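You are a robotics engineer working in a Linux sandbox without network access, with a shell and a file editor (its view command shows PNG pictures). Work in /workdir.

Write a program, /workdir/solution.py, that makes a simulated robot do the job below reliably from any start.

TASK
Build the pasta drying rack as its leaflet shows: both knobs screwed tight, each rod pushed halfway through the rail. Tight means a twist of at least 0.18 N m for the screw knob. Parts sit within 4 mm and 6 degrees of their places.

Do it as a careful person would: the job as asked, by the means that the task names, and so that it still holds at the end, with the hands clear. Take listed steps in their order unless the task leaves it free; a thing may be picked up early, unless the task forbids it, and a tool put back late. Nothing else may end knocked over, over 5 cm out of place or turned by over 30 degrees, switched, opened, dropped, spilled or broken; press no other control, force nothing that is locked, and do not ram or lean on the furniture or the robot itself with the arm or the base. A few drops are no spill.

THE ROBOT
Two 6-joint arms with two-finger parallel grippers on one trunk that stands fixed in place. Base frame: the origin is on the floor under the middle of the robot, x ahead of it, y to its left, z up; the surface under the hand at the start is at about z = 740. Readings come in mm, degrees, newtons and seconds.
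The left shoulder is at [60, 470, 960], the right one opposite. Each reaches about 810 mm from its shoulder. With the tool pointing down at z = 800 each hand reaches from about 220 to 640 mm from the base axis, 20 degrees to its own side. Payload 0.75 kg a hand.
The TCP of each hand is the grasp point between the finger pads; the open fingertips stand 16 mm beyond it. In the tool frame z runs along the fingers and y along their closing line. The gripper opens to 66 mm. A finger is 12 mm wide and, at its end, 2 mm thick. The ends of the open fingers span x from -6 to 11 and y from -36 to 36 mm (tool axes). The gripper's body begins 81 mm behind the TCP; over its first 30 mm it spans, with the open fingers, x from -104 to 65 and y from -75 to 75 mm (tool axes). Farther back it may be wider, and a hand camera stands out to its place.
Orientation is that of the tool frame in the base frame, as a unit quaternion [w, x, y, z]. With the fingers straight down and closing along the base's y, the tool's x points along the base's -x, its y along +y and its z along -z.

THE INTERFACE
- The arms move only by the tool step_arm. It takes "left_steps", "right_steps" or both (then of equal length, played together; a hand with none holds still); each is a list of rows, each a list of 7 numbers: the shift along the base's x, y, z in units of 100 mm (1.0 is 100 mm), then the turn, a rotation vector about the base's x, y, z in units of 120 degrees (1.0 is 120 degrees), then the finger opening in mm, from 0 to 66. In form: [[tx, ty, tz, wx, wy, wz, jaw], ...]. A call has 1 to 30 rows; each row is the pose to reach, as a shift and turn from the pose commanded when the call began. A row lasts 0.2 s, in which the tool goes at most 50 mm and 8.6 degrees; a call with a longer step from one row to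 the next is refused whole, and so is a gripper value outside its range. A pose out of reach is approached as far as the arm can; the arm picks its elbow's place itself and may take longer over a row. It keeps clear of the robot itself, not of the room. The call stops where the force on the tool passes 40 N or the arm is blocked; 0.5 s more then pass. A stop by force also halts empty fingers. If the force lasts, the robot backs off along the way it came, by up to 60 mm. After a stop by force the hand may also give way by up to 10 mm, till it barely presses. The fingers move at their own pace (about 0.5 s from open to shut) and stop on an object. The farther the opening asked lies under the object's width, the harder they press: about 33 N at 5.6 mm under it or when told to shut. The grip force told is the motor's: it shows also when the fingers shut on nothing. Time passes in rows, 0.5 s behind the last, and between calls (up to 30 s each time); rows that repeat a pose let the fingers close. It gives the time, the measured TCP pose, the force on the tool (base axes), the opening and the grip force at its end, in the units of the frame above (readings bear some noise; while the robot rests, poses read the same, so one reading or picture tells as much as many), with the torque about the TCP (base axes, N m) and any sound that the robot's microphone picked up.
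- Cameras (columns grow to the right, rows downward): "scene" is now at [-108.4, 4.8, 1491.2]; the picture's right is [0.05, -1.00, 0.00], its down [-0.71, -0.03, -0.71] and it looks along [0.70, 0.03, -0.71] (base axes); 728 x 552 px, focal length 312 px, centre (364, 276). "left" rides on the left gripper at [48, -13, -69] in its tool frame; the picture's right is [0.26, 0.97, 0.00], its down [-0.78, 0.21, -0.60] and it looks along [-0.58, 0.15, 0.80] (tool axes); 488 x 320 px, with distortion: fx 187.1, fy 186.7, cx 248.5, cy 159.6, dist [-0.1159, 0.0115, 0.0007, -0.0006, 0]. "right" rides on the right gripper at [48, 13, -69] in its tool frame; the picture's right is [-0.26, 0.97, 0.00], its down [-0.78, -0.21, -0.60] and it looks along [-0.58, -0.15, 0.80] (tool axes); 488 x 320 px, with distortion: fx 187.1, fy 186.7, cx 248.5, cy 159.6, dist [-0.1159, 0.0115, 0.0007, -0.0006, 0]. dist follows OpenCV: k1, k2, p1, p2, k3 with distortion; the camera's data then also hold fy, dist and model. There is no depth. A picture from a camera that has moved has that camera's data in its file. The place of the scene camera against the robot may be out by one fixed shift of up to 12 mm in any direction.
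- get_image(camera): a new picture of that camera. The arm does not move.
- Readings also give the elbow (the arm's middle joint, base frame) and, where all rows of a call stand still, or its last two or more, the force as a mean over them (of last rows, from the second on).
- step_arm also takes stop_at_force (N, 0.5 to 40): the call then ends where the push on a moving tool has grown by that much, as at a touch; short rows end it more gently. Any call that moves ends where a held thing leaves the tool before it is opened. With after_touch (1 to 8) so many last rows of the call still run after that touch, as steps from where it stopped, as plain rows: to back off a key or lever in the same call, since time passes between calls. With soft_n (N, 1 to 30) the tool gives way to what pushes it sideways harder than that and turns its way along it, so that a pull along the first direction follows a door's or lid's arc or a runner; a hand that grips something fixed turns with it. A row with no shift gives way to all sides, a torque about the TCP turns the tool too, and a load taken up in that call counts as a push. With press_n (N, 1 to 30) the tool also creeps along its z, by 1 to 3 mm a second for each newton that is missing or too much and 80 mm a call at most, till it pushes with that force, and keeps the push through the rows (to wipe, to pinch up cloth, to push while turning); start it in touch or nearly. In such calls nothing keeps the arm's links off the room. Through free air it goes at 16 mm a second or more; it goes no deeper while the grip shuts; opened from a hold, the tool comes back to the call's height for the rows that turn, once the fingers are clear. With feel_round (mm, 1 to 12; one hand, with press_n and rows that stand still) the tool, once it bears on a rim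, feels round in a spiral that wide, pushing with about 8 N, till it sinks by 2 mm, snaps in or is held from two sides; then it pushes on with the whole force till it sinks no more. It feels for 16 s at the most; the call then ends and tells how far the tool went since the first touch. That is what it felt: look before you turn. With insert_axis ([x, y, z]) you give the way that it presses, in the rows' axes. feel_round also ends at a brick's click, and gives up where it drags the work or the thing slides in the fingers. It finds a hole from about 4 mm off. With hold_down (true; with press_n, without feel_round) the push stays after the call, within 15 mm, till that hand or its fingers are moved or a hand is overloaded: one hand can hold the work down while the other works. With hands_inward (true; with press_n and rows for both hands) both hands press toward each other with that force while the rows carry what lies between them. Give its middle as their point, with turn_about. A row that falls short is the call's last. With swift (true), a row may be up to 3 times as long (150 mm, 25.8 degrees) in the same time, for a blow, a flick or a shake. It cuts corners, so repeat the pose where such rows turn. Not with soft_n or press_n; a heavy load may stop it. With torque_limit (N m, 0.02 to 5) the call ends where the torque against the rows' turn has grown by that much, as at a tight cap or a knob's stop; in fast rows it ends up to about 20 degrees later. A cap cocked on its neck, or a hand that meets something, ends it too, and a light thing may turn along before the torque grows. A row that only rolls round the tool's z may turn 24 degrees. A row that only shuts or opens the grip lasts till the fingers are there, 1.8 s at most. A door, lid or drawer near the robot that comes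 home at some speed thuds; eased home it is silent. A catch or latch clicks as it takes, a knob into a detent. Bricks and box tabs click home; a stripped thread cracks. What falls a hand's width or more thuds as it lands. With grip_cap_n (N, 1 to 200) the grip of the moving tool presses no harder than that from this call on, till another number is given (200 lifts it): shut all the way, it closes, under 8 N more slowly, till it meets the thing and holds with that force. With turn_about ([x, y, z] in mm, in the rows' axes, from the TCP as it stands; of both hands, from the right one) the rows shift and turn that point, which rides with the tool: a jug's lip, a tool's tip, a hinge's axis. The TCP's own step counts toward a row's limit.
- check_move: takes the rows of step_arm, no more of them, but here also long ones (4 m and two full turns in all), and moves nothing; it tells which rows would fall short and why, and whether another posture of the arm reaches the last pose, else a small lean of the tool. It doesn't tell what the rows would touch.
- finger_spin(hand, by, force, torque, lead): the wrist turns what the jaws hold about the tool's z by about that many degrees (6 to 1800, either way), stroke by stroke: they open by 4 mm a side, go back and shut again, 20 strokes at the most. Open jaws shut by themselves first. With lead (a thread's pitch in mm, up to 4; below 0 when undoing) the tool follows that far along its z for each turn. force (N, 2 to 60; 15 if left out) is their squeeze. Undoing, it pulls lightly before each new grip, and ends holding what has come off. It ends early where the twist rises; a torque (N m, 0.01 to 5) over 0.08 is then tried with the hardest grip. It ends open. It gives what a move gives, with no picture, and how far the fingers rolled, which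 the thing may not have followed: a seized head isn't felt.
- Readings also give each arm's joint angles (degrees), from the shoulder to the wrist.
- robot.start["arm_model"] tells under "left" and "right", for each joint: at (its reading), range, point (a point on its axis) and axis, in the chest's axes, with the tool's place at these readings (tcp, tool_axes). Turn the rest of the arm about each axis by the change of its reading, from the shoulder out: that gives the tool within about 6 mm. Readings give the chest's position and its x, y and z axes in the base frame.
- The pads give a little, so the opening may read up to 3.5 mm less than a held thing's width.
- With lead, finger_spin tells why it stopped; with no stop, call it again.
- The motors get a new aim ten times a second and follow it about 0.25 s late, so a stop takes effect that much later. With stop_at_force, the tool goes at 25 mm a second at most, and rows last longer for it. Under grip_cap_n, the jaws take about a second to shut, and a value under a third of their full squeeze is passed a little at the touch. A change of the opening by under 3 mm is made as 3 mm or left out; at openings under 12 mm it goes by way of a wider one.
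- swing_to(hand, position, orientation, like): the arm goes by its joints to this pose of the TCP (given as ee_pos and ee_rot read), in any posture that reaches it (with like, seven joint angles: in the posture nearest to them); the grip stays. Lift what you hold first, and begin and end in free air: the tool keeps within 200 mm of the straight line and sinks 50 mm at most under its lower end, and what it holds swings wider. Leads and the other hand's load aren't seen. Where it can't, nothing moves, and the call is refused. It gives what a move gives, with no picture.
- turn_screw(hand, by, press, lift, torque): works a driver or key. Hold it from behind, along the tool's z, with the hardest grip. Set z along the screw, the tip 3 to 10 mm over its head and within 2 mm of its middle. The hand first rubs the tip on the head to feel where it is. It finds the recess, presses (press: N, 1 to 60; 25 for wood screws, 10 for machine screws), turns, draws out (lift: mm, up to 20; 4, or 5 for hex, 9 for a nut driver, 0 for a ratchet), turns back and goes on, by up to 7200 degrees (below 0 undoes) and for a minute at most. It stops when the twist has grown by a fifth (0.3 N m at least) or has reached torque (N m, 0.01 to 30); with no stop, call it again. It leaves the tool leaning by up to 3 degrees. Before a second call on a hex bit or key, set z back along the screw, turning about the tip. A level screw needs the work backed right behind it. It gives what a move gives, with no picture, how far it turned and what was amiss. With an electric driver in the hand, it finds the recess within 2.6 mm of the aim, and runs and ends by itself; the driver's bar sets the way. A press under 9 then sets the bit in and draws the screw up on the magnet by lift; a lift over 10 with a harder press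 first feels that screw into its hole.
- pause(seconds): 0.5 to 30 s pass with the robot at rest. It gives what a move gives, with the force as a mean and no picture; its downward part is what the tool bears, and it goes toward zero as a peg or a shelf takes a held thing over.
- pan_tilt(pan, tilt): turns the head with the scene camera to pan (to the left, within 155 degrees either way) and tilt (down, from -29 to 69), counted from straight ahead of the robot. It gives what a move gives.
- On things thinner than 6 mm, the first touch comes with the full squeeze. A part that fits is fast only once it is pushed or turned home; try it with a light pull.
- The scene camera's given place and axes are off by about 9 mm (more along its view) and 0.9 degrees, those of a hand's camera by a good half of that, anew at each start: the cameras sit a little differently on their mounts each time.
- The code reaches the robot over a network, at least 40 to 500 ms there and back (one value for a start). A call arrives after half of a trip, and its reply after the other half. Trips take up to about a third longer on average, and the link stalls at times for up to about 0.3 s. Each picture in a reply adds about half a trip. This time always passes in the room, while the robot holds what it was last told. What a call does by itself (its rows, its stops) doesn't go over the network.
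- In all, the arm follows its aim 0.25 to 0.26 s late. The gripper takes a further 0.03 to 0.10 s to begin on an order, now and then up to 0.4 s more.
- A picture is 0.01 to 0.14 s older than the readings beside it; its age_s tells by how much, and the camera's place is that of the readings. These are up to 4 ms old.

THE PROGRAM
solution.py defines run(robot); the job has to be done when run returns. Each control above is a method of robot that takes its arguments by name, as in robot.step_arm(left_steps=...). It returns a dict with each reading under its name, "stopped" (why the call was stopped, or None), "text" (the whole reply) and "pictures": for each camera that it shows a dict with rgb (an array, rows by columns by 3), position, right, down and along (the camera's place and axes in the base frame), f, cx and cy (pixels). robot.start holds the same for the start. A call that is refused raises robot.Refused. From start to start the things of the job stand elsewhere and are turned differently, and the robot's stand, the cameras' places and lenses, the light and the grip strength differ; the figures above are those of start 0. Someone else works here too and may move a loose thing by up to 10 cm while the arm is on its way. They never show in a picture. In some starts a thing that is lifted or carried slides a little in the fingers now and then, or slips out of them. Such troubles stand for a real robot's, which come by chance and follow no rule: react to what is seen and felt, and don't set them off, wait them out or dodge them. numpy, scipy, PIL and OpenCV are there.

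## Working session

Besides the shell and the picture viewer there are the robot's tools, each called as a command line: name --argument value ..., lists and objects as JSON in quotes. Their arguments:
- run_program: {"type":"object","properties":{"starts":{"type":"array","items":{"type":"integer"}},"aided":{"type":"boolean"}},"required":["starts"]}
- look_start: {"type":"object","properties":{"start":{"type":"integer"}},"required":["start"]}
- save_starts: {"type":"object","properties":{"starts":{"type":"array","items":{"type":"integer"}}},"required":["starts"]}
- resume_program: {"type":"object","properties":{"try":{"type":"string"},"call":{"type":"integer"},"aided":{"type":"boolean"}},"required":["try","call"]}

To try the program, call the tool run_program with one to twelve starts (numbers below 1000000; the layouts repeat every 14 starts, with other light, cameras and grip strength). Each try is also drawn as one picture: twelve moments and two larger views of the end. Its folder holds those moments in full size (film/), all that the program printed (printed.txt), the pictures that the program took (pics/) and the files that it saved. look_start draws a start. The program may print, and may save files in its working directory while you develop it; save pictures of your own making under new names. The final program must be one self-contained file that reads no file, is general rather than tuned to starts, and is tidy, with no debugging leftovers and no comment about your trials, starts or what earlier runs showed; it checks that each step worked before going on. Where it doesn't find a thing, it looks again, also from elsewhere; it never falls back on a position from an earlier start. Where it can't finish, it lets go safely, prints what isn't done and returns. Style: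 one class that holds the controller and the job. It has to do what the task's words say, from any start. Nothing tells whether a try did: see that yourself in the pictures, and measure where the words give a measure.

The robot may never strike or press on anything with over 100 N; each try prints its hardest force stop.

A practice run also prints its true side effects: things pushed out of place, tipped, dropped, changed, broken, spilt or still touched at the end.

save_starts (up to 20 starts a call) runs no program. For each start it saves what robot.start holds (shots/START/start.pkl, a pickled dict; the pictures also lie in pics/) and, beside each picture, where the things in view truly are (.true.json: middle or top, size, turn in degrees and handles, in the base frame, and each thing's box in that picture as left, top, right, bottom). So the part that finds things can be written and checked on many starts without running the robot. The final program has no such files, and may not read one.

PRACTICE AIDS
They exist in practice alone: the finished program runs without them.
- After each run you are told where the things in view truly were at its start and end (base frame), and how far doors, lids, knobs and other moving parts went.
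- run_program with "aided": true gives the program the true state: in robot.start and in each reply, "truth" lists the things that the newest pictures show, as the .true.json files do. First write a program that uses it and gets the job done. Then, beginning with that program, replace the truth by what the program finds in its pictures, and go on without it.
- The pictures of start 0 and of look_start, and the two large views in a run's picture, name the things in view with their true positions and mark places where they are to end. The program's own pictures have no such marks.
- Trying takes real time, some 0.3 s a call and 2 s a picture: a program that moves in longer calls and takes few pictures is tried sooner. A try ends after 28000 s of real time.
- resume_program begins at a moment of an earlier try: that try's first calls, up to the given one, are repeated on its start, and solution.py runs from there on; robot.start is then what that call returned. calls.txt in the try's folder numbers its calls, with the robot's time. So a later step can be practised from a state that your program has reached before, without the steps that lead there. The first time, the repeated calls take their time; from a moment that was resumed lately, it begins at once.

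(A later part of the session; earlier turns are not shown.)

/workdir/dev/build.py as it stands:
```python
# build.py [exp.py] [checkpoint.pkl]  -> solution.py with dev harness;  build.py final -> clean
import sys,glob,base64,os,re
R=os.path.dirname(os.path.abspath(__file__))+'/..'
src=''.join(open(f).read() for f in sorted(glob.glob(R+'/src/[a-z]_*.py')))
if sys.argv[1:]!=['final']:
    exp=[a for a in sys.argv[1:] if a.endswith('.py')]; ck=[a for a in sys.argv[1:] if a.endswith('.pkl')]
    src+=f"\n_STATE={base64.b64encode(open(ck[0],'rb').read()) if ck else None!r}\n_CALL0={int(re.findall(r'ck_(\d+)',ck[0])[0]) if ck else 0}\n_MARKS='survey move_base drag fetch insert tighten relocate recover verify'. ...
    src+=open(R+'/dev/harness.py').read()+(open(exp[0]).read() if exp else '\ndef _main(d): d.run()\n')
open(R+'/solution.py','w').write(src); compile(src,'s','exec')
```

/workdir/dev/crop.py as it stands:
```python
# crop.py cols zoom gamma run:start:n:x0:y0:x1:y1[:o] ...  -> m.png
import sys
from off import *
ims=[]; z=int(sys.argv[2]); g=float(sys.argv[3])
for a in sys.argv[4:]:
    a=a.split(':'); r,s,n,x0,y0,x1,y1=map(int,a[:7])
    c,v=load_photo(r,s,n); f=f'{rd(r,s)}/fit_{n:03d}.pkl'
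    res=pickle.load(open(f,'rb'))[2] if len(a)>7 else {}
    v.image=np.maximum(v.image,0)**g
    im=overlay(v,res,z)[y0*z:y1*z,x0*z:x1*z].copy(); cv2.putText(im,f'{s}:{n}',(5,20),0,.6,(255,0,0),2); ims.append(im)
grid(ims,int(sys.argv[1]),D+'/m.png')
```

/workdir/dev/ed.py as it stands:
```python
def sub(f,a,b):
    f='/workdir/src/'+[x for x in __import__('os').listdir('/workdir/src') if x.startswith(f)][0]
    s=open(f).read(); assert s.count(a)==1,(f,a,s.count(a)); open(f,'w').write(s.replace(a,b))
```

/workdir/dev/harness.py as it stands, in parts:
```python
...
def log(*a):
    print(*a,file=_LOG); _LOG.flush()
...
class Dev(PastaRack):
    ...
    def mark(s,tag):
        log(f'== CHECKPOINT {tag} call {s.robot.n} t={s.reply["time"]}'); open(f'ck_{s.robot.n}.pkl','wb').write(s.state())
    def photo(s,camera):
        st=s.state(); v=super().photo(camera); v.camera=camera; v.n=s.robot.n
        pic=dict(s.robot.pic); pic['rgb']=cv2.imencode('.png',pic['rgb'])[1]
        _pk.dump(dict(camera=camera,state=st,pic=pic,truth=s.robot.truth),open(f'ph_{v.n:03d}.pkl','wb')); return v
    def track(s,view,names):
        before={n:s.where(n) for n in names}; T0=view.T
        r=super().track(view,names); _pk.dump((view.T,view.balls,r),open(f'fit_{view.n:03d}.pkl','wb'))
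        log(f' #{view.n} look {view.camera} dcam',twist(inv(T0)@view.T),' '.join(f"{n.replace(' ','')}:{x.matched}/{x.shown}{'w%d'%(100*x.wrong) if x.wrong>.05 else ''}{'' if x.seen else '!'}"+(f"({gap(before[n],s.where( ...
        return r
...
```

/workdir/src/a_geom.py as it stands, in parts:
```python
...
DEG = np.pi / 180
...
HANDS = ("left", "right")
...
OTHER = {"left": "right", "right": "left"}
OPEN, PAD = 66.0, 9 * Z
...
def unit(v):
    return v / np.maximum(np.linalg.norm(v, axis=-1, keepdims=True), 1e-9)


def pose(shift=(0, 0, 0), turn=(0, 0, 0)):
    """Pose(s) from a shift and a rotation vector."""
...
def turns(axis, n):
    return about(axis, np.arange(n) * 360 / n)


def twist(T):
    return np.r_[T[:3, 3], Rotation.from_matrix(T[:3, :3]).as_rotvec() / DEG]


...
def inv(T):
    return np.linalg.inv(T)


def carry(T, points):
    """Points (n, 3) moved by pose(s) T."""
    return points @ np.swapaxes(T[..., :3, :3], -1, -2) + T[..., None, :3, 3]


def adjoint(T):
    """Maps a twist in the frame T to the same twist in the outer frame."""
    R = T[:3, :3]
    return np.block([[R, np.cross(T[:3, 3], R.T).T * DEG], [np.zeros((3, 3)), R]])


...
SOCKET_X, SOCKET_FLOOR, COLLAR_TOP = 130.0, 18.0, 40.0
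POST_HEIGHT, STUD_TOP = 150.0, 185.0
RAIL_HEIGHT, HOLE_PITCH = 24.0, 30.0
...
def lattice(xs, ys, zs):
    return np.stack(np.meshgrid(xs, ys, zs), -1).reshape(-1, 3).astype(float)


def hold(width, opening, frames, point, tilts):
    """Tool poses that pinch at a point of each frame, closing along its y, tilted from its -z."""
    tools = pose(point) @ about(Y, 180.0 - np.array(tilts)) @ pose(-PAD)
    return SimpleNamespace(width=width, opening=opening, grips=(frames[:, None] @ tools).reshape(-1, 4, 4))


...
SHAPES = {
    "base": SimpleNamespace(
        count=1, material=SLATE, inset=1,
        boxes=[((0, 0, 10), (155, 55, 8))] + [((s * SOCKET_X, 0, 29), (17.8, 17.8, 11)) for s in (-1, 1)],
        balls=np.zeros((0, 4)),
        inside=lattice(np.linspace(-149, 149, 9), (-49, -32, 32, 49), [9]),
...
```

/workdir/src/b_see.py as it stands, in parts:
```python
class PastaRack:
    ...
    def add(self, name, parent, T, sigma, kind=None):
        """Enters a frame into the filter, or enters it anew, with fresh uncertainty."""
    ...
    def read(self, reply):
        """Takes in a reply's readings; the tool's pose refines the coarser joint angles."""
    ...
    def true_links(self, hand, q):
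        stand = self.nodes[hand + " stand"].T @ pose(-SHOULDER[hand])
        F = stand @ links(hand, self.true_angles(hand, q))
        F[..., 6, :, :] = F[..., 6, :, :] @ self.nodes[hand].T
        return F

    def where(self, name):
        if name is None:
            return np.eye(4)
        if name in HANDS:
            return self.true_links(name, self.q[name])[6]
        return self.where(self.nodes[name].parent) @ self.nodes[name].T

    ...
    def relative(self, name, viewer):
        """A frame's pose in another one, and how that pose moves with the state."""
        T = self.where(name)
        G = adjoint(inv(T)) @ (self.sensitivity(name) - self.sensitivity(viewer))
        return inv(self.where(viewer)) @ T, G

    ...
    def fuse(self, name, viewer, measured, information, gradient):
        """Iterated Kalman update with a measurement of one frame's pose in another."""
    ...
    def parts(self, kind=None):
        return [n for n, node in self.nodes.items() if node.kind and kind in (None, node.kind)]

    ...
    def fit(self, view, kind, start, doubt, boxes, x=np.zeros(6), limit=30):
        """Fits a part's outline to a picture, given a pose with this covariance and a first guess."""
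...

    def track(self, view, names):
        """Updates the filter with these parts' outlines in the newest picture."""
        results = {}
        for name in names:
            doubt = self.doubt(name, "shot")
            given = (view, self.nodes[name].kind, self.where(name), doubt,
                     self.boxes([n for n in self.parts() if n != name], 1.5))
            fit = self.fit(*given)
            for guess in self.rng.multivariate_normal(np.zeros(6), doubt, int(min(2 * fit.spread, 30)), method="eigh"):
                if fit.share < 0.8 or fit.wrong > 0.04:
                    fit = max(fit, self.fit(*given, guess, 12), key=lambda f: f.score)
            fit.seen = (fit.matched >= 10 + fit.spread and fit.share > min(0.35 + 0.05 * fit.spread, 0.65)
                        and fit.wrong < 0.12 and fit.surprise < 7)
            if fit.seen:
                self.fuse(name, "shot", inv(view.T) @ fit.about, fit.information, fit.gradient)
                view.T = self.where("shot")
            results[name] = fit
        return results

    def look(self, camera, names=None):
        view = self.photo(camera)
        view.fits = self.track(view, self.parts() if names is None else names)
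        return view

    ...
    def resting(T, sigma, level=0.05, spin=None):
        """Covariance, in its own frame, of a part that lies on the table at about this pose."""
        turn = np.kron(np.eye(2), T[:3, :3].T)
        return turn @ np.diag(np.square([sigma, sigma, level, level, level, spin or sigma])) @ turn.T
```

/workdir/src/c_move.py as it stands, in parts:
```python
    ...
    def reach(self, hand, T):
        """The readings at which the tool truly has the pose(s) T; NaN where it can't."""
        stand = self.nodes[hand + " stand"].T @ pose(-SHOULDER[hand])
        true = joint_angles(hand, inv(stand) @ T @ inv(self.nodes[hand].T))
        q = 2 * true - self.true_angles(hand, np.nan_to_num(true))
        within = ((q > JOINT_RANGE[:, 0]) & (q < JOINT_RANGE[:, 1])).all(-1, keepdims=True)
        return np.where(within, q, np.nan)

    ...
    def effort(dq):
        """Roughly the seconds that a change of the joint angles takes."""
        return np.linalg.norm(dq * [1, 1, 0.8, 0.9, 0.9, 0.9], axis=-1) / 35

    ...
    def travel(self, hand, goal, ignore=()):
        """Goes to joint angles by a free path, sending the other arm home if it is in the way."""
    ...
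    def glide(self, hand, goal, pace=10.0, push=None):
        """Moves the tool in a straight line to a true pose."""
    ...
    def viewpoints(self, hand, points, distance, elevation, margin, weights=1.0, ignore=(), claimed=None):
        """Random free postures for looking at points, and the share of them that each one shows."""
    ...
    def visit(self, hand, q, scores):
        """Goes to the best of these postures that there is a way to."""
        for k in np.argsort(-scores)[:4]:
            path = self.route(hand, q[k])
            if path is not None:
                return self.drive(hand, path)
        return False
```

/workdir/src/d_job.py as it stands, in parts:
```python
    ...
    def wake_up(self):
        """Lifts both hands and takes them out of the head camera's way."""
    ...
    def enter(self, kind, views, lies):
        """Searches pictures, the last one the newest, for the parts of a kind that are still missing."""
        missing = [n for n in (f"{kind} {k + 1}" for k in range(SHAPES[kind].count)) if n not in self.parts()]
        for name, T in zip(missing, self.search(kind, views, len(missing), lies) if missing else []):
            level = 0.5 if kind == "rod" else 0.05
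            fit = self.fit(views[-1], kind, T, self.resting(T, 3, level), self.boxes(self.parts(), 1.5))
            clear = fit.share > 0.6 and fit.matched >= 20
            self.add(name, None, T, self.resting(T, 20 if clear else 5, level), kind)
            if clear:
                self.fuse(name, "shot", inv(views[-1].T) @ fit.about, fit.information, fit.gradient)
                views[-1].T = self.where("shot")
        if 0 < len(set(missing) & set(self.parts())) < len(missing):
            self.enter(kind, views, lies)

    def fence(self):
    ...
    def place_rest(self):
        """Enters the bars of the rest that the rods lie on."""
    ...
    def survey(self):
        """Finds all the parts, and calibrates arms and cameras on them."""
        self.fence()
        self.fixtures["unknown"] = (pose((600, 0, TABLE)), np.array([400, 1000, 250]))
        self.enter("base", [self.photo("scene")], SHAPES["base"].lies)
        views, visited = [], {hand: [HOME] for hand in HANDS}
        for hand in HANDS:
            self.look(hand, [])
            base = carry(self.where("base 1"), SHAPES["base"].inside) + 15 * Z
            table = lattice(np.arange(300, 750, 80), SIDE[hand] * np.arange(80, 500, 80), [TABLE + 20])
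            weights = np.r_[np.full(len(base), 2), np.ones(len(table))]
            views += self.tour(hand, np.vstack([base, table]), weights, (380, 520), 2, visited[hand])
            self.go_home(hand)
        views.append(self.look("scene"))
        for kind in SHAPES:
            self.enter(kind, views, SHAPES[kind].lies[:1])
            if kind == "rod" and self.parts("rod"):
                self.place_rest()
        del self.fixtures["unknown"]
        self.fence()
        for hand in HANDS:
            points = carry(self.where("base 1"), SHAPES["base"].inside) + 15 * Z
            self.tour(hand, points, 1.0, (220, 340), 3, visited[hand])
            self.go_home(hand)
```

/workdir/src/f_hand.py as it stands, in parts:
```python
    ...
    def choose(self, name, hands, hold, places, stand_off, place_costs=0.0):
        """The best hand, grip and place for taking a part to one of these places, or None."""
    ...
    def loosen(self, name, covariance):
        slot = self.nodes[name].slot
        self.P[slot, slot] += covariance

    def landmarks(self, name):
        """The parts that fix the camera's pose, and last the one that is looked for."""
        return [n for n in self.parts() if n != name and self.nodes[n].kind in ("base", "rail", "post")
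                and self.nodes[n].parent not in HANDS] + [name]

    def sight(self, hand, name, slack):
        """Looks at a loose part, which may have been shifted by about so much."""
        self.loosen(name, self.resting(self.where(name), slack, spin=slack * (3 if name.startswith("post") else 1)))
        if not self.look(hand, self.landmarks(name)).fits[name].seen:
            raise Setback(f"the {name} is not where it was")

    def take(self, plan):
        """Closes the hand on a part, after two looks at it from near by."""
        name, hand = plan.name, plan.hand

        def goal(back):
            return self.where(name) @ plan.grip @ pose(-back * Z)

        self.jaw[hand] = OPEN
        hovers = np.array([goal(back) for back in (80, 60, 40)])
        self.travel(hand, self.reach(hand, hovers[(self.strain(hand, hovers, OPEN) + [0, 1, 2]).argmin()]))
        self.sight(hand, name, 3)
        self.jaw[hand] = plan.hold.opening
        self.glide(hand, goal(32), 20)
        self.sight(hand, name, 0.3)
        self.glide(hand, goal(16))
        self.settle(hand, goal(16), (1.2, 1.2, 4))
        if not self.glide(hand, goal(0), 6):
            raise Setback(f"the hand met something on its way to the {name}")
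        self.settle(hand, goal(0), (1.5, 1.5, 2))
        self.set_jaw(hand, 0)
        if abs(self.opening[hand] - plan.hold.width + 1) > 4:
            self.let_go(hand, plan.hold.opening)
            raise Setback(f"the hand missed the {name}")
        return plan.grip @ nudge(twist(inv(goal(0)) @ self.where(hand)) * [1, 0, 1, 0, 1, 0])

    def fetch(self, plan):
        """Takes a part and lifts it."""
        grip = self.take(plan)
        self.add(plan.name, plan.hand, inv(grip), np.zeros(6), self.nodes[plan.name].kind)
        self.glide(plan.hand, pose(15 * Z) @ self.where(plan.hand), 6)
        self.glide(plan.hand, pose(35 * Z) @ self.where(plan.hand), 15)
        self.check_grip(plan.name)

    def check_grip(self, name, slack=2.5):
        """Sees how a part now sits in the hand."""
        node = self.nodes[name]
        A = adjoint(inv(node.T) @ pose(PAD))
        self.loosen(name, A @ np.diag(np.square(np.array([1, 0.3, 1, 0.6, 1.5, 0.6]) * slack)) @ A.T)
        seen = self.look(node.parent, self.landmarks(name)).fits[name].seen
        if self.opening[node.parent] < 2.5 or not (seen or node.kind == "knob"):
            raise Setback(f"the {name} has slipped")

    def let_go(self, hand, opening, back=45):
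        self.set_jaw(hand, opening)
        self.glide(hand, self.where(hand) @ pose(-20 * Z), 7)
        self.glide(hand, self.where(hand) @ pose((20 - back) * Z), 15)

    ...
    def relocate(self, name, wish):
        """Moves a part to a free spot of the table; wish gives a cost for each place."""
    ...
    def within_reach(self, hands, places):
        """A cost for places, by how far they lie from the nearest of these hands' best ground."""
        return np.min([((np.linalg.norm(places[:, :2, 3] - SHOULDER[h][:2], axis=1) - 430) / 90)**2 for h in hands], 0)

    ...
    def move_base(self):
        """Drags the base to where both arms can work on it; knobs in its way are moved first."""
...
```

View /workdir/dev/m.png

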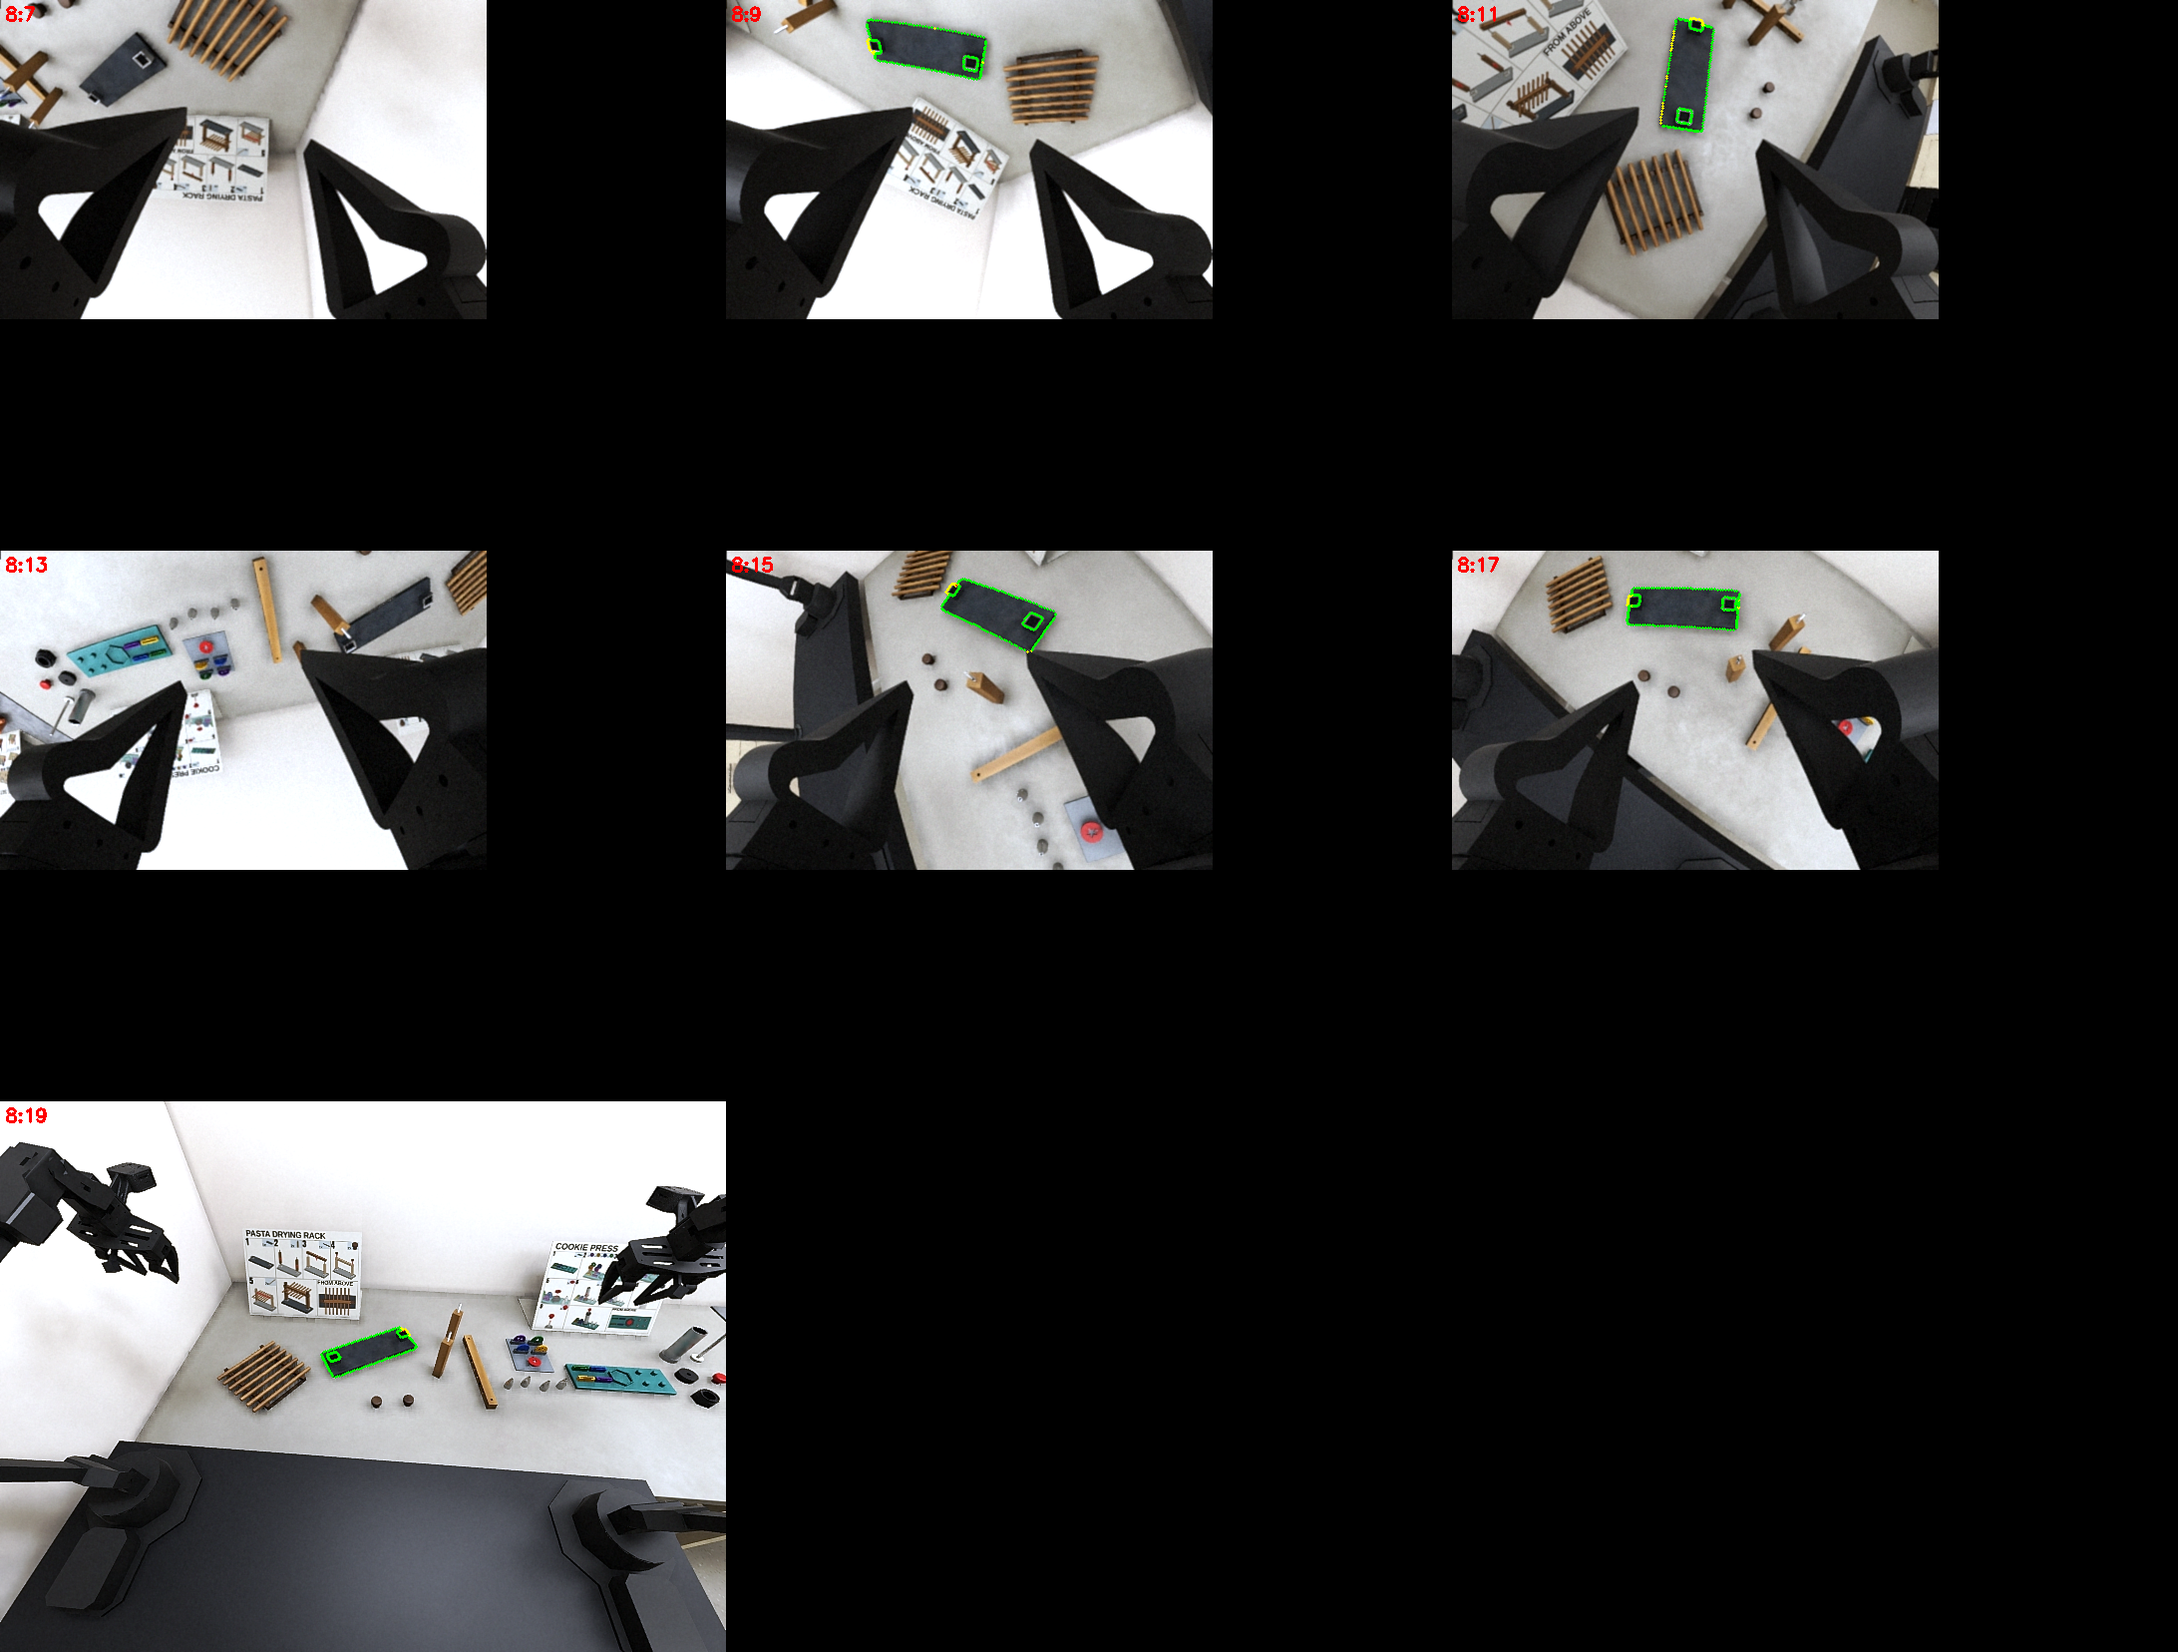

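```bash
cd /workdir/dev
python3 - <<'EOF'
from ed import sub
sub('b','''    def track(self, view, names):
        """Updates the filter with these parts' outlines in the newest picture."""
        results = {}
        for name in names:
            doubt = self.doubt(name, "shot")
''','''    def track(self, view, names, play):
        """Updates the filter with these parts' outlines in the newest picture.

        For some parts, play holds the covariance of a shift that they may have made.
        """
        results = {}
        for name in names:
            still = self.doubt(name, "shot")
            doubt = still + play.get(name, 0)
''')
sub('b','''            if fit.seen:
                self.fuse(name, "shot", inv(view.T) @ fit.about''','''            if fit.seen:
                pull = fit.gradient + fit.information @ twist(inv(self.where(name)) @ fit.about)
                stayed, moved = (pull @ S @ np.linalg.solve(M, pull) - np.linalg.slogdet(M)[1]
                                 for S in (still, doubt) for M in [np.eye(6) + fit.information @ S])
                fit.moved = moved > stayed + 3
                if fit.moved:
                    self.loosen(name, play[name])
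                self.fuse(name, "shot", inv(view.T) @ fit.about''')
sub('b','''    def look(self, camera, names=None):
        view = self.photo(camera)
        view.fits = self.track(view, self.parts() if names is None else names)
''','''    def look(self, camera, names=None, play={}):
        view = self.photo(camera)
        view.fits = self.track(view, self.parts() if names is None else names, play)
''')
sub('f','''        self.loosen(name, self.resting(self.where(name), slack, spin=slack * (3 if name.startswith("post") else 1)))
        if not self.look(hand, self.landmarks(name)).fits[name].seen:
''','''        play = self.resting(self.where(name), slack, spin=slack * (3 if name.startswith("post") else 1))
        if not self.look(hand, self.landmarks(name), {name: play}).fits[name].seen:
''')
sub('f','''    def check_grip(self, name, slack=2.5):
        """Sees how a part now sits in the hand."""
        node = self.nodes[name]
        A = adjoint(inv(node.T) @ pose(PAD))
        self.loosen(name, A @ np.diag(np.square(np.array([1, 0.3, 1, 0.6, 1.5, 0.6]) * slack)) @ A.T)
        seen = self.look(node.parent, self.landmarks(name)).fits[name].seen
''','''    def slip(self, name, size):
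        """Covariance of a part's slip between the pads."""
        A = adjoint(inv(self.nodes[name].T) @ pose(PAD))
        return A @ np.diag(np.square(np.array([1, 0.3, 1, 0.6, 1.5, 0.6]) * size)) @ A.T

    def check_grip(self, name):
        """Sees how a part now sits in the hand."""
        node = self.nodes[name]
        seen = self.look(node.parent, self.landmarks(name), {name: self.slip(name, 2.5)}).fits[name].seen
''')
sub('f','''        self.glide(plan.hand, pose(15 * Z) @ self.where(plan.hand), 6)
''','''        self.loosen(plan.name, self.slip(plan.name, 1.5))
        self.glide(plan.hand, pose(15 * Z) @ self.where(plan.hand), 6)
''')
sub('f','self.sight(hand, name, 0.3)','self.sight(hand, name, 2)')
sub('d','''        if 0 < len(set(missing) & set(self.parts())) < len(missing):
            self.enter(kind, views, lies)
''','''
    def find(self, views, ways=1):
        """Searches for missing parts, lying in so many ways, till no more turn up."""
        known = self.parts()
        for kind, shape in SHAPES.items():
            self.enter(kind, views, shape.lies[:ways])
            if kind == "rod" and self.parts("rod") and not self.done:
                self.place_rest()
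        if self.parts() != known:
            self.find(views, ways)
''')
sub('d','''        for kind in SHAPES:
            self.enter(kind, views, SHAPES[kind].lies[:1])
            if kind == "rod" and self.parts("rod"):
                self.place_rest()
''','''        self.find(views)
''')
s=open('harness.py').read()
s=s.replace("def track(s,view,names):","def track(s,view,names,play):").replace("super().track(view,names)","super().track(view,names,play)").replace("""{'' if x.seen else '!'}\"""","""{('M' if x.moved else '') if x.seen else '!'}\"""")
open('harness.py','w').write(s)
s=open('rep.py').read()
s=s.replace("def track(s,view,names):","def track(s,view,names,play):").replace("super().track(view,names)","super().track(view,names,play)")
open('rep.py','w').write(s)
EOF
cat > ../src/g_build.py <<'EOF'

    # ------------------------------------------------------------ putting parts together

    def watch(self, hand, points, claimed, way):
        """Posts a hand where its camera shows points from another side than the working hand's does."""
        q, shares = self.viewpoints(hand, points, (130, 240), (20, 65), 25, claimed=claimed)
        if len(q):
            centre = points.mean(0)
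            own = unit(self.where(OTHER[hand] + " camera")[:3, 3] - centre)
            sights = (self.true_links(hand, q)[:, 6] @ self.nodes[hand + " camera"].T)[:, :3, 3] - centre
            across = np.abs(unit(sights) @ unit(np.cross(own, way)))
            self.visit(hand, q, 2 * shares + across - np.linalg.norm(sights, axis=1) / 300 - 0.1 * self.effort(q - self.q[hand]))

    def offset(self, name, seat):
        """How far a part is from its seat, as a twist in the seat's frame."""
        return twist(inv(seat()) @ self.where(name))

    def insert(self, plan, host, seat, way, depth, mouth):
        """Slides the held part along a way (in its seat's frame), by this depth, into its seat."""
        name, hand = plan.name, plan.hand

        def goal(left):
            return seat() @ pose(-left * way) @ inv(self.nodes[name].T)

        def look():
            self.check_grip(name)
            self.look(OTHER[hand], self.landmarks(name), {name: self.slip(name, 1)})
            log("   offset", self.offset(name, seat), "sd", np.sqrt(np.diag(self.doubt(name, host))).round(2).tolist())

        self.travel(hand, self.reach(hand, goal(depth + 30)))
        self.check_grip(name)
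        claimed = self.reach(hand, np.array([goal(depth + 30), goal(0), goal(0) @ pose(-45 * Z)]))
        self.watch(OTHER[hand], carry(seat(), mouth), claimed[~np.isnan(claimed[:, 0])], seat()[:3, :3] @ way)
        self.glide(hand, goal(depth + 16))
        look()
        self.glide(hand, goal(depth + 5), 6)
        look()
        self.glide(hand, goal(depth - 6), 3, push=0 * Z)
        look()
        self.glide(hand, goal(-4), 5, push=0 * Z)
        look()
        self.glide(hand, self.where(hand), 5, push=0 * Z)
        self.add(name, host, self.relative(name, host)[0], [1, 1, 1, 1, 1, 1], self.nodes[name].kind)
        self.let_go(hand, plan.hold.opening, 50)
        self.look(hand, self.landmarks(name))
        self.look(OTHER[hand], self.landmarks(name))
        log("   final", self.offset(name, seat))

    def loose(self, kind):
        return [n for n in self.parts(kind) if self.nodes[n].parent is None]

    def set_post(self):
        base = self.where("base 1")
        taken = [np.sign(self.nodes[n].T[0, 3]) for n in self.parts("post") if self.nodes[n].parent == "base 1"]
        seats = np.concatenate([pose((s * SOCKET_X, 0, SOCKET_FLOOR)) @ turns(Z, 4) for s in (-1, 1) if s not in taken])
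        places, depth = base @ seats, COLLAR_TOP - SOCKET_FLOOR
        plans = [self.choose(n, HANDS, SHAPES["post"].holds[0], places, (depth + 30) * Z, -places[:, 1, 3] / 100) for n in self.loose("post")]
        plan = min(filter(None, plans), key=lambda p: p.cost, default=None)
        if plan is None:
            name = min(self.loose("post"), key=lambda n: self.within_reach(HANDS, self.where(n)[None])[0])
            return self.relocate(name, lambda places: self.within_reach(["right"], places))
        self.fetch(plan)
        self.insert(plan, "base 1", lambda: self.where("base 1") @ seats[plan.place], -Z, depth,
                    lattice((-25, 25), (-25, 25), (depth + 2, depth + 40)))

    def rail_seat(self):
        """Where the rail lies when it is on the studs."""
        base = self.where("base 1")
        a, b = sorted((carry(inv(base) @ self.where(n), np.array([STUD_TOP * Z]))[0] for n in self.parts("post")), key=lambda p: p[0])
        yaw = np.arctan2(b[1] - a[1], b[0] - a[0]) / DEG
        return base @ pose([*(a + b)[:2] / 2, SOCKET_FLOOR + POST_HEIGHT + RAIL_HEIGHT / 2], yaw * Z)

    def set_rail(self):
        depth = STUD_TOP - POST_HEIGHT
        plan = self.choose("rail 1", HANDS, SHAPES["rail"].holds[0], self.rail_seat() @ turns(Z, 2), (depth + 30) * Z)
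        self.fetch(plan)
        self.insert(plan, "base 1", lambda: self.rail_seat() @ turns(Z, 2)[plan.place], -Z, depth,
                    lattice((-150, -110, 110, 150), (-25, 25), (-30, depth + 15)))
EOF
cat > e1.py <<'EOF'
def _main(d):
    d.wake_up(); d.survey(); d.move_base()
    for _ in range(4):
        if d.loose('post'): d.mark('set_post'); d.set_post()
    d.mark('set_rail'); d.set_rail()
EOF
python3 rep.py 0 11:8 | cut -c1-220; cd ..; python3 dev/build.py dev/e1.py
```

```text
11:8 18s 13 parts, shift (3.4+2j) rot 0.3 err ba1.1 po1.3 po1.5 ro0.6 ro3.0 ro0.7 ro1.0 ro2.5 ro1.0 ro0.4 kn1.7 kn1.2 ra1.3
     left [ 1.5  0.3 -0.3 -3.7 -2.1 -1. ] [-1.  0. -1.]
     right [-0.7 -0.1  0.3  1.4  0.3  4.3] [4. 1. 2.]
```

run_program --starts '[0,5,2,8]' --aided true

```text
start 0: the program ran to its end; ended at 203 s after 154 calls; force stops 0; side effects: none; picture: runs/012_start0/film.png
truly, at the start (base frame, mm): slate base middle [381.0, 98.0, 760.0], turned 124.0 degrees; square post middle [473.0, -149.0, 832.0], turned -120.0 degrees; square post middle [626.0, -43.0, 832.0], turned -69.0 degrees; drilled rail middle [549.0, -213.0, 752.0], turned -179.0 degrees; drying rod middle [476.0, 519.0, 758.0], turned -80.0 degrees; drying rod middle [481.0, 489.0, 758.0], turned -80.0 degrees; drying rod middle [487.0, 460.0, 758.0], turned -80.0 degrees; drying rod middle [492.0, 430.0, 758.0], turned -80.0 degrees; drying rod middle [497.0, 401.0, 758.0], turned -80.0 degrees; drying rod middle [502.0, 371.0, 758.0], turned -80.0 degrees; drying rod middle [508.0, 342.0, 758.0], turned -80.0 degrees; screw knob middle [580.0, -296.0, 754.0], turned -12.0 degrees; screw knob middle [588.0, 80.0, 754.0], turned 60.0 degrees; icing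 nozzle middle [457.0, -525.0, 760.0], turned -90.0 degrees; cookie press caddy middle [500.0, -720.0, 754.0], turned -90.0 degrees; icing nozzle middle [445.0, -470.0, 760.0], turned -90.0 degrees
truly, at the end (base frame, mm): slate base middle [357.0, 17.0, 760.0], turned 81.0 degrees; square post middle [377.0, 146.0, 851.0], turned -9.0 degrees; square post middle [337.0, -111.0, 851.0], turned -99.0 degrees; drilled rail middle [358.0, 17.0, 920.0], turned -99.0 degrees; drying rod middle [476.0, 519.0, 758.0], turned -80.0 degrees; drying rod middle [481.0, 489.0, 758.0], turned -80.0 degrees; drying rod middle [487.0, 460.0, 758.0], turned -80.0 degrees; drying rod middle [492.0, 430.0, 758.0], turned -80.0 degrees; drying rod middle [497.0, 401.0, 758.0], turned -80.0 degrees; drying rod middle [502.0, 371.0, 758.0], turned -80.0 degrees; drying rod middle [508.0, 342.0, 758.0], turned -80.0 degrees; screw knob middle [580.0, -296.0, 754.0], turned -12.0 degrees; screw knob middle [588.0, 80.0, 754.0], turned 60.0 degrees; icing nozzle middle [445.0, -360.0, 760.0], turned -90.0 degrees
real 307 cpu 25

start 5: the program ran to its end; ended at 128 s after 68 calls; force stops 0; side effects: none; picture: runs/012_start5/film.png
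truly, at the start (base frame, mm): slate base middle [554.0, -66.0, 760.0], turned -16.0 degrees; square post middle [641.0, -197.0, 832.0], turned -88.0 degrees; square post middle [711.0, -238.0, 832.0], turned -82.0 degrees; drilled rail middle [585.0, -329.0, 752.0], turned -174.0 degrees; drying rod middle [469.0, 290.0, 758.0], turned -72.0 degrees; drying rod middle [478.0, 261.0, 758.0], turned -72.0 degrees; drying rod middle [488.0, 233.0, 758.0], turned -72.0 degrees; drying rod middle [497.0, 204.0, 758.0], turned -72.0 degrees; drying rod middle [507.0, 176.0, 758.0], turned -72.0 degrees; drying rod middle [516.0, 147.0, 758.0], turned -72.0 degrees; drying rod middle [526.0, 119.0, 758.0], turned -72.0 degrees; screw knob middle [484.0, -210.0, 754.0], turned -160.0 degrees; screw knob middle [588.0, -233.0, 754.0], turned -52.0 degrees; rod rest middle [497.0, 206.0, 749.0], turned -72.0 degrees; icing nozzle middle [495.0, -460.0, 760.0], turned -90.0 degrees; icing nozzle middle [507.0, -515.0, 760.0], turned -90.0 degrees
truly, at the end (base frame, mm): slate base middle [400.0, -20.0, 760.0], turned -28.0 degrees; square post middle [641.0, -197.0, 832.0], turned -88.0 degrees; square post middle [711.0, -238.0, 832.0], turned -82.0 degrees; drilled rail middle [585.0, -329.0, 752.0], turned -174.0 degrees; drying rod middle [469.0, 290.0, 758.0], turned -72.0 degrees; drying rod middle [478.0, 261.0, 758.0], turned -72.0 degrees; drying rod middle [488.0, 233.0, 758.0], turned -72.0 degrees; drying rod middle [497.0, 204.0, 758.0], turned -72.0 degrees; drying rod middle [507.0, 176.0, 758.0], turned -72.0 degrees; drying rod middle [516.0, 147.0, 758.0], turned -72.0 degrees; drying rod middle [526.0, 119.0, 758.0], turned -72.0 degrees; screw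 knob middle [484.0, -210.0, 754.0], turned -160.0 degrees; screw knob middle [588.0, -233.0, 754.0], turned -52.0 degrees; rod rest middle [497.0, 206.0, 749.0], turned -72.0 degrees; icing nozzle middle [495.0, -460.0, 760.0], turned -90.0 degrees; pasta rack leaflet middle [848.0, 136.0, 873.0], turned -93.0 degrees
~~^^^^^^^^^^^^^
  File "solution.py", line 1363, in g
    s.mark(name+' '+' '.join(x for x in a if isinstance(x,str))); return f(s,*a,**k)
                                                                         ~^^^^^^^^^^
  File "solution.py", line 1197, in drag
    hand, grip = plan.hand, self.take(plan)
                            ~~~~~~~~~^^^^^^
  File "solution.py", line 1110, in take
    self.sight(hand, name, 2)
    ~~~~~~~~~~^^^^^^^^^^^^^^^
  File "solution.py", line 1095, in sight
    raise Setback(f"the {name} is not where it was")
<run_path>.Setback: the base 1 is not where it was

real 171 cpu 26

start 2: the program ran to its end; ended at 121 s after 55 calls; force stops 0; side effects: none; picture: runs/012_start2/film.png
truly, at the start (base frame, mm): slate base middle [473.0, -69.0, 760.0], turned 176.0 degrees; square post middle [579.0, -178.0, 832.0], turned -87.0 degrees; square post middle [698.0, -142.0, 832.0], turned -91.0 degrees; drilled rail middle [671.0, -256.0, 752.0], turned -4.0 degrees; drying rod middle [383.0, 453.0, 758.0], turned -71.0 degrees; drying rod middle [393.0, 425.0, 758.0], turned -71.0 degrees; drying rod middle [402.0, 397.0, 758.0], turned -71.0 degrees; drying rod middle [412.0, 368.0, 758.0], turned -71.0 degrees; drying rod middle [421.0, 340.0, 758.0], turned -71.0 degrees; drying rod middle [431.0, 311.0, 758.0], turned -71.0 degrees; drying rod middle [441.0, 283.0, 758.0], turned -71.0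 degrees; screw knob middle [424.0, 46.0, 754.0], turned 103.0 degrees; screw knob middle [324.0, -195.0, 754.0], turned -35.0 degrees; rod rest middle [411.0, 370.0, 749.0], turned -71.0 degrees; icing nozzle middle [445.0, -410.0, 760.0], turned -90.0 degrees; icing nozzle middle [457.0, -465.0, 760.0], turned -90.0 degrees
truly, at the end (base frame, mm): slate base middle [403.0, -84.0, 760.0], turned 176.0 degrees; square post middle [579.0, -178.0, 832.0], turned -87.0 degrees; square post middle [698.0, -142.0, 832.0], turned -91.0 degrees; drilled rail middle [671.0, -256.0, 752.0], turned -4.0 degrees; drying rod middle [383.0, 453.0, 758.0], turned -71.0 degrees; drying rod middle [393.0, 425.0, 758.0], turned -71.0 degrees; drying rod middle [402.0, 397.0, 758.0], turned -71.0 degrees; drying rod middle [412.0, 368.0, 758.0], turned -71.0 degrees; drying rod middle [421.0, 340.0, 758.0], turned -71.0 degrees; drying rod middle [431.0, 311.0, 758.0], turned -71.0 degrees; drying rod middle [441.0, 283.0, 758.0], turned -71.0 degrees; screw knob middle [424.0, -288.0, 754.0], turned -159.0 degrees; screw knob middle [324.0, -195.0, 754.0], turned -35.0 degrees; icing nozzle middle [445.0, -410.0, 760.0], turned -90.0 degrees; icing nozzle middle [457.0, -465.0, 760.0], turned -90.0 degrees; icing nozzle middle [445.0, -520.0, 760.0], turned -90.0 degrees
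~~^^^^^^^^^^^^^
  File "solution.py", line 1363, in g
    s.mark(name+' '+' '.join(x for x in a if isinstance(x,str))); return f(s,*a,**k)
                                                                         ~^^^^^^^^^^
  File "solution.py", line 1197, in drag
    hand, grip = plan.hand, self.take(plan)
                            ~~~~~~~~~^^^^^^
  File "solution.py", line 1107, in take
    self.sight(hand, name, 3)
    ~~~~~~~~~~^^^^^^^^^^^^^^^
  File "solution.py", line 1095, in sight
    raise Setback(f"the {name} is not where it was")
<run_path>.Setback: the base 1 is not where it was

real 152 cpu 21

start 8: the program ran to its end; ended at 238 s after 138 calls; force stops 0; side effects: pasta post1 is still touched; pasta post1 does not stay where it was left; picture: runs/012_start8/film.png
truly, at the start (base frame, mm): slate base middle [608.0, 33.0, 760.0], turned -60.0 degrees; square post middle [527.0, -194.0, 832.0], turned -123.0 degrees; square post middle [662.0, -240.0, 832.0], turned -123.0 degrees; drilled rail middle [553.0, -326.0, 752.0], turned 6.0 degrees; drying rod middle [525.0, 429.0, 758.0], turned -126.0 degrees; drying rod middle [508.0, 405.0, 758.0], turned -126.0 degrees; drying rod middle [490.0, 381.0, 758.0], turned -126.0 degrees; drying rod middle [472.0, 357.0, 758.0], turned -126.0 degrees; drying rod middle [454.0, 333.0, 758.0], turned -126.0 degrees; drying rod middle [437.0, 308.0, 758.0], turned -126.0 degrees; drying rod middle [419.0, 284.0, 758.0], turned -126.0 degrees; screw knob middle [404.0, -95.0, 754.0], turned -109.0 degrees; screw knob middle [392.0, -1.0, 754.0], turned 119.0 degrees; rod rest middle [473.0, 358.0, 749.0], turned -126.0 degrees; icing nozzle middle [495.0, -410.0, 760.0],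 turned -90.0 degrees
truly, at the end (base frame, mm): slate base middle [371.0, 19.0, 760.0], turned -96.0 degrees; square post middle [527.0, -194.0, 832.0], turned -123.0 degrees; square post middle [385.0, 150.0, 901.0], turned -5.0 degrees; drilled rail middle [553.0, -326.0, 752.0], turned 6.0 degrees; drying rod middle [525.0, 429.0, 758.0], turned -126.0 degrees; drying rod middle [508.0, 405.0, 758.0], turned -126.0 degrees; drying rod middle [490.0, 381.0, 758.0], turned -126.0 degrees; drying rod middle [472.0, 357.0, 758.0], turned -126.0 degrees; drying rod middle [454.0, 333.0, 758.0], turned -126.0 degrees; drying rod middle [437.0, 308.0, 758.0], turned -126.0 degrees; drying rod middle [419.0, 284.0, 758.0], turned -126.0 degrees; screw knob middle [453.0, -247.0, 754.0], turned 38.0 degrees; screw knob middle [366.0, -211.0, 754.0], turned 150.0 degrees; rod rest middle [473.0, 358.0, 749.0], turned -126.0 degrees
^^^^^^^^^^^^^^^^^
                lattice((-25, 25), (-25, 25), (depth + 2, depth + 40)))
                ^^^^^^^^^^^^^^^^^^^^^^^^^^^^^^^^^^^^^^^^^^^^^^^^^^^^^^^
  File "solution.py", line 1363, in g
    s.mark(name+' '+' '.join(x for x in a if isinstance(x,str))); return f(s,*a,**k)
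                                                                         ~^^^^^^^^^^
  File "solution.py", line 1258, in insert
    self.check_grip(name)
    ~~~~~~~~~~~~~~~^^^^^^
  File "solution.py", line 1141, in check_grip
    raise Setback(f"the {name} has slipped")
<run_path>.Setback: the post 2 has slipped

real 318 cpu 35
```

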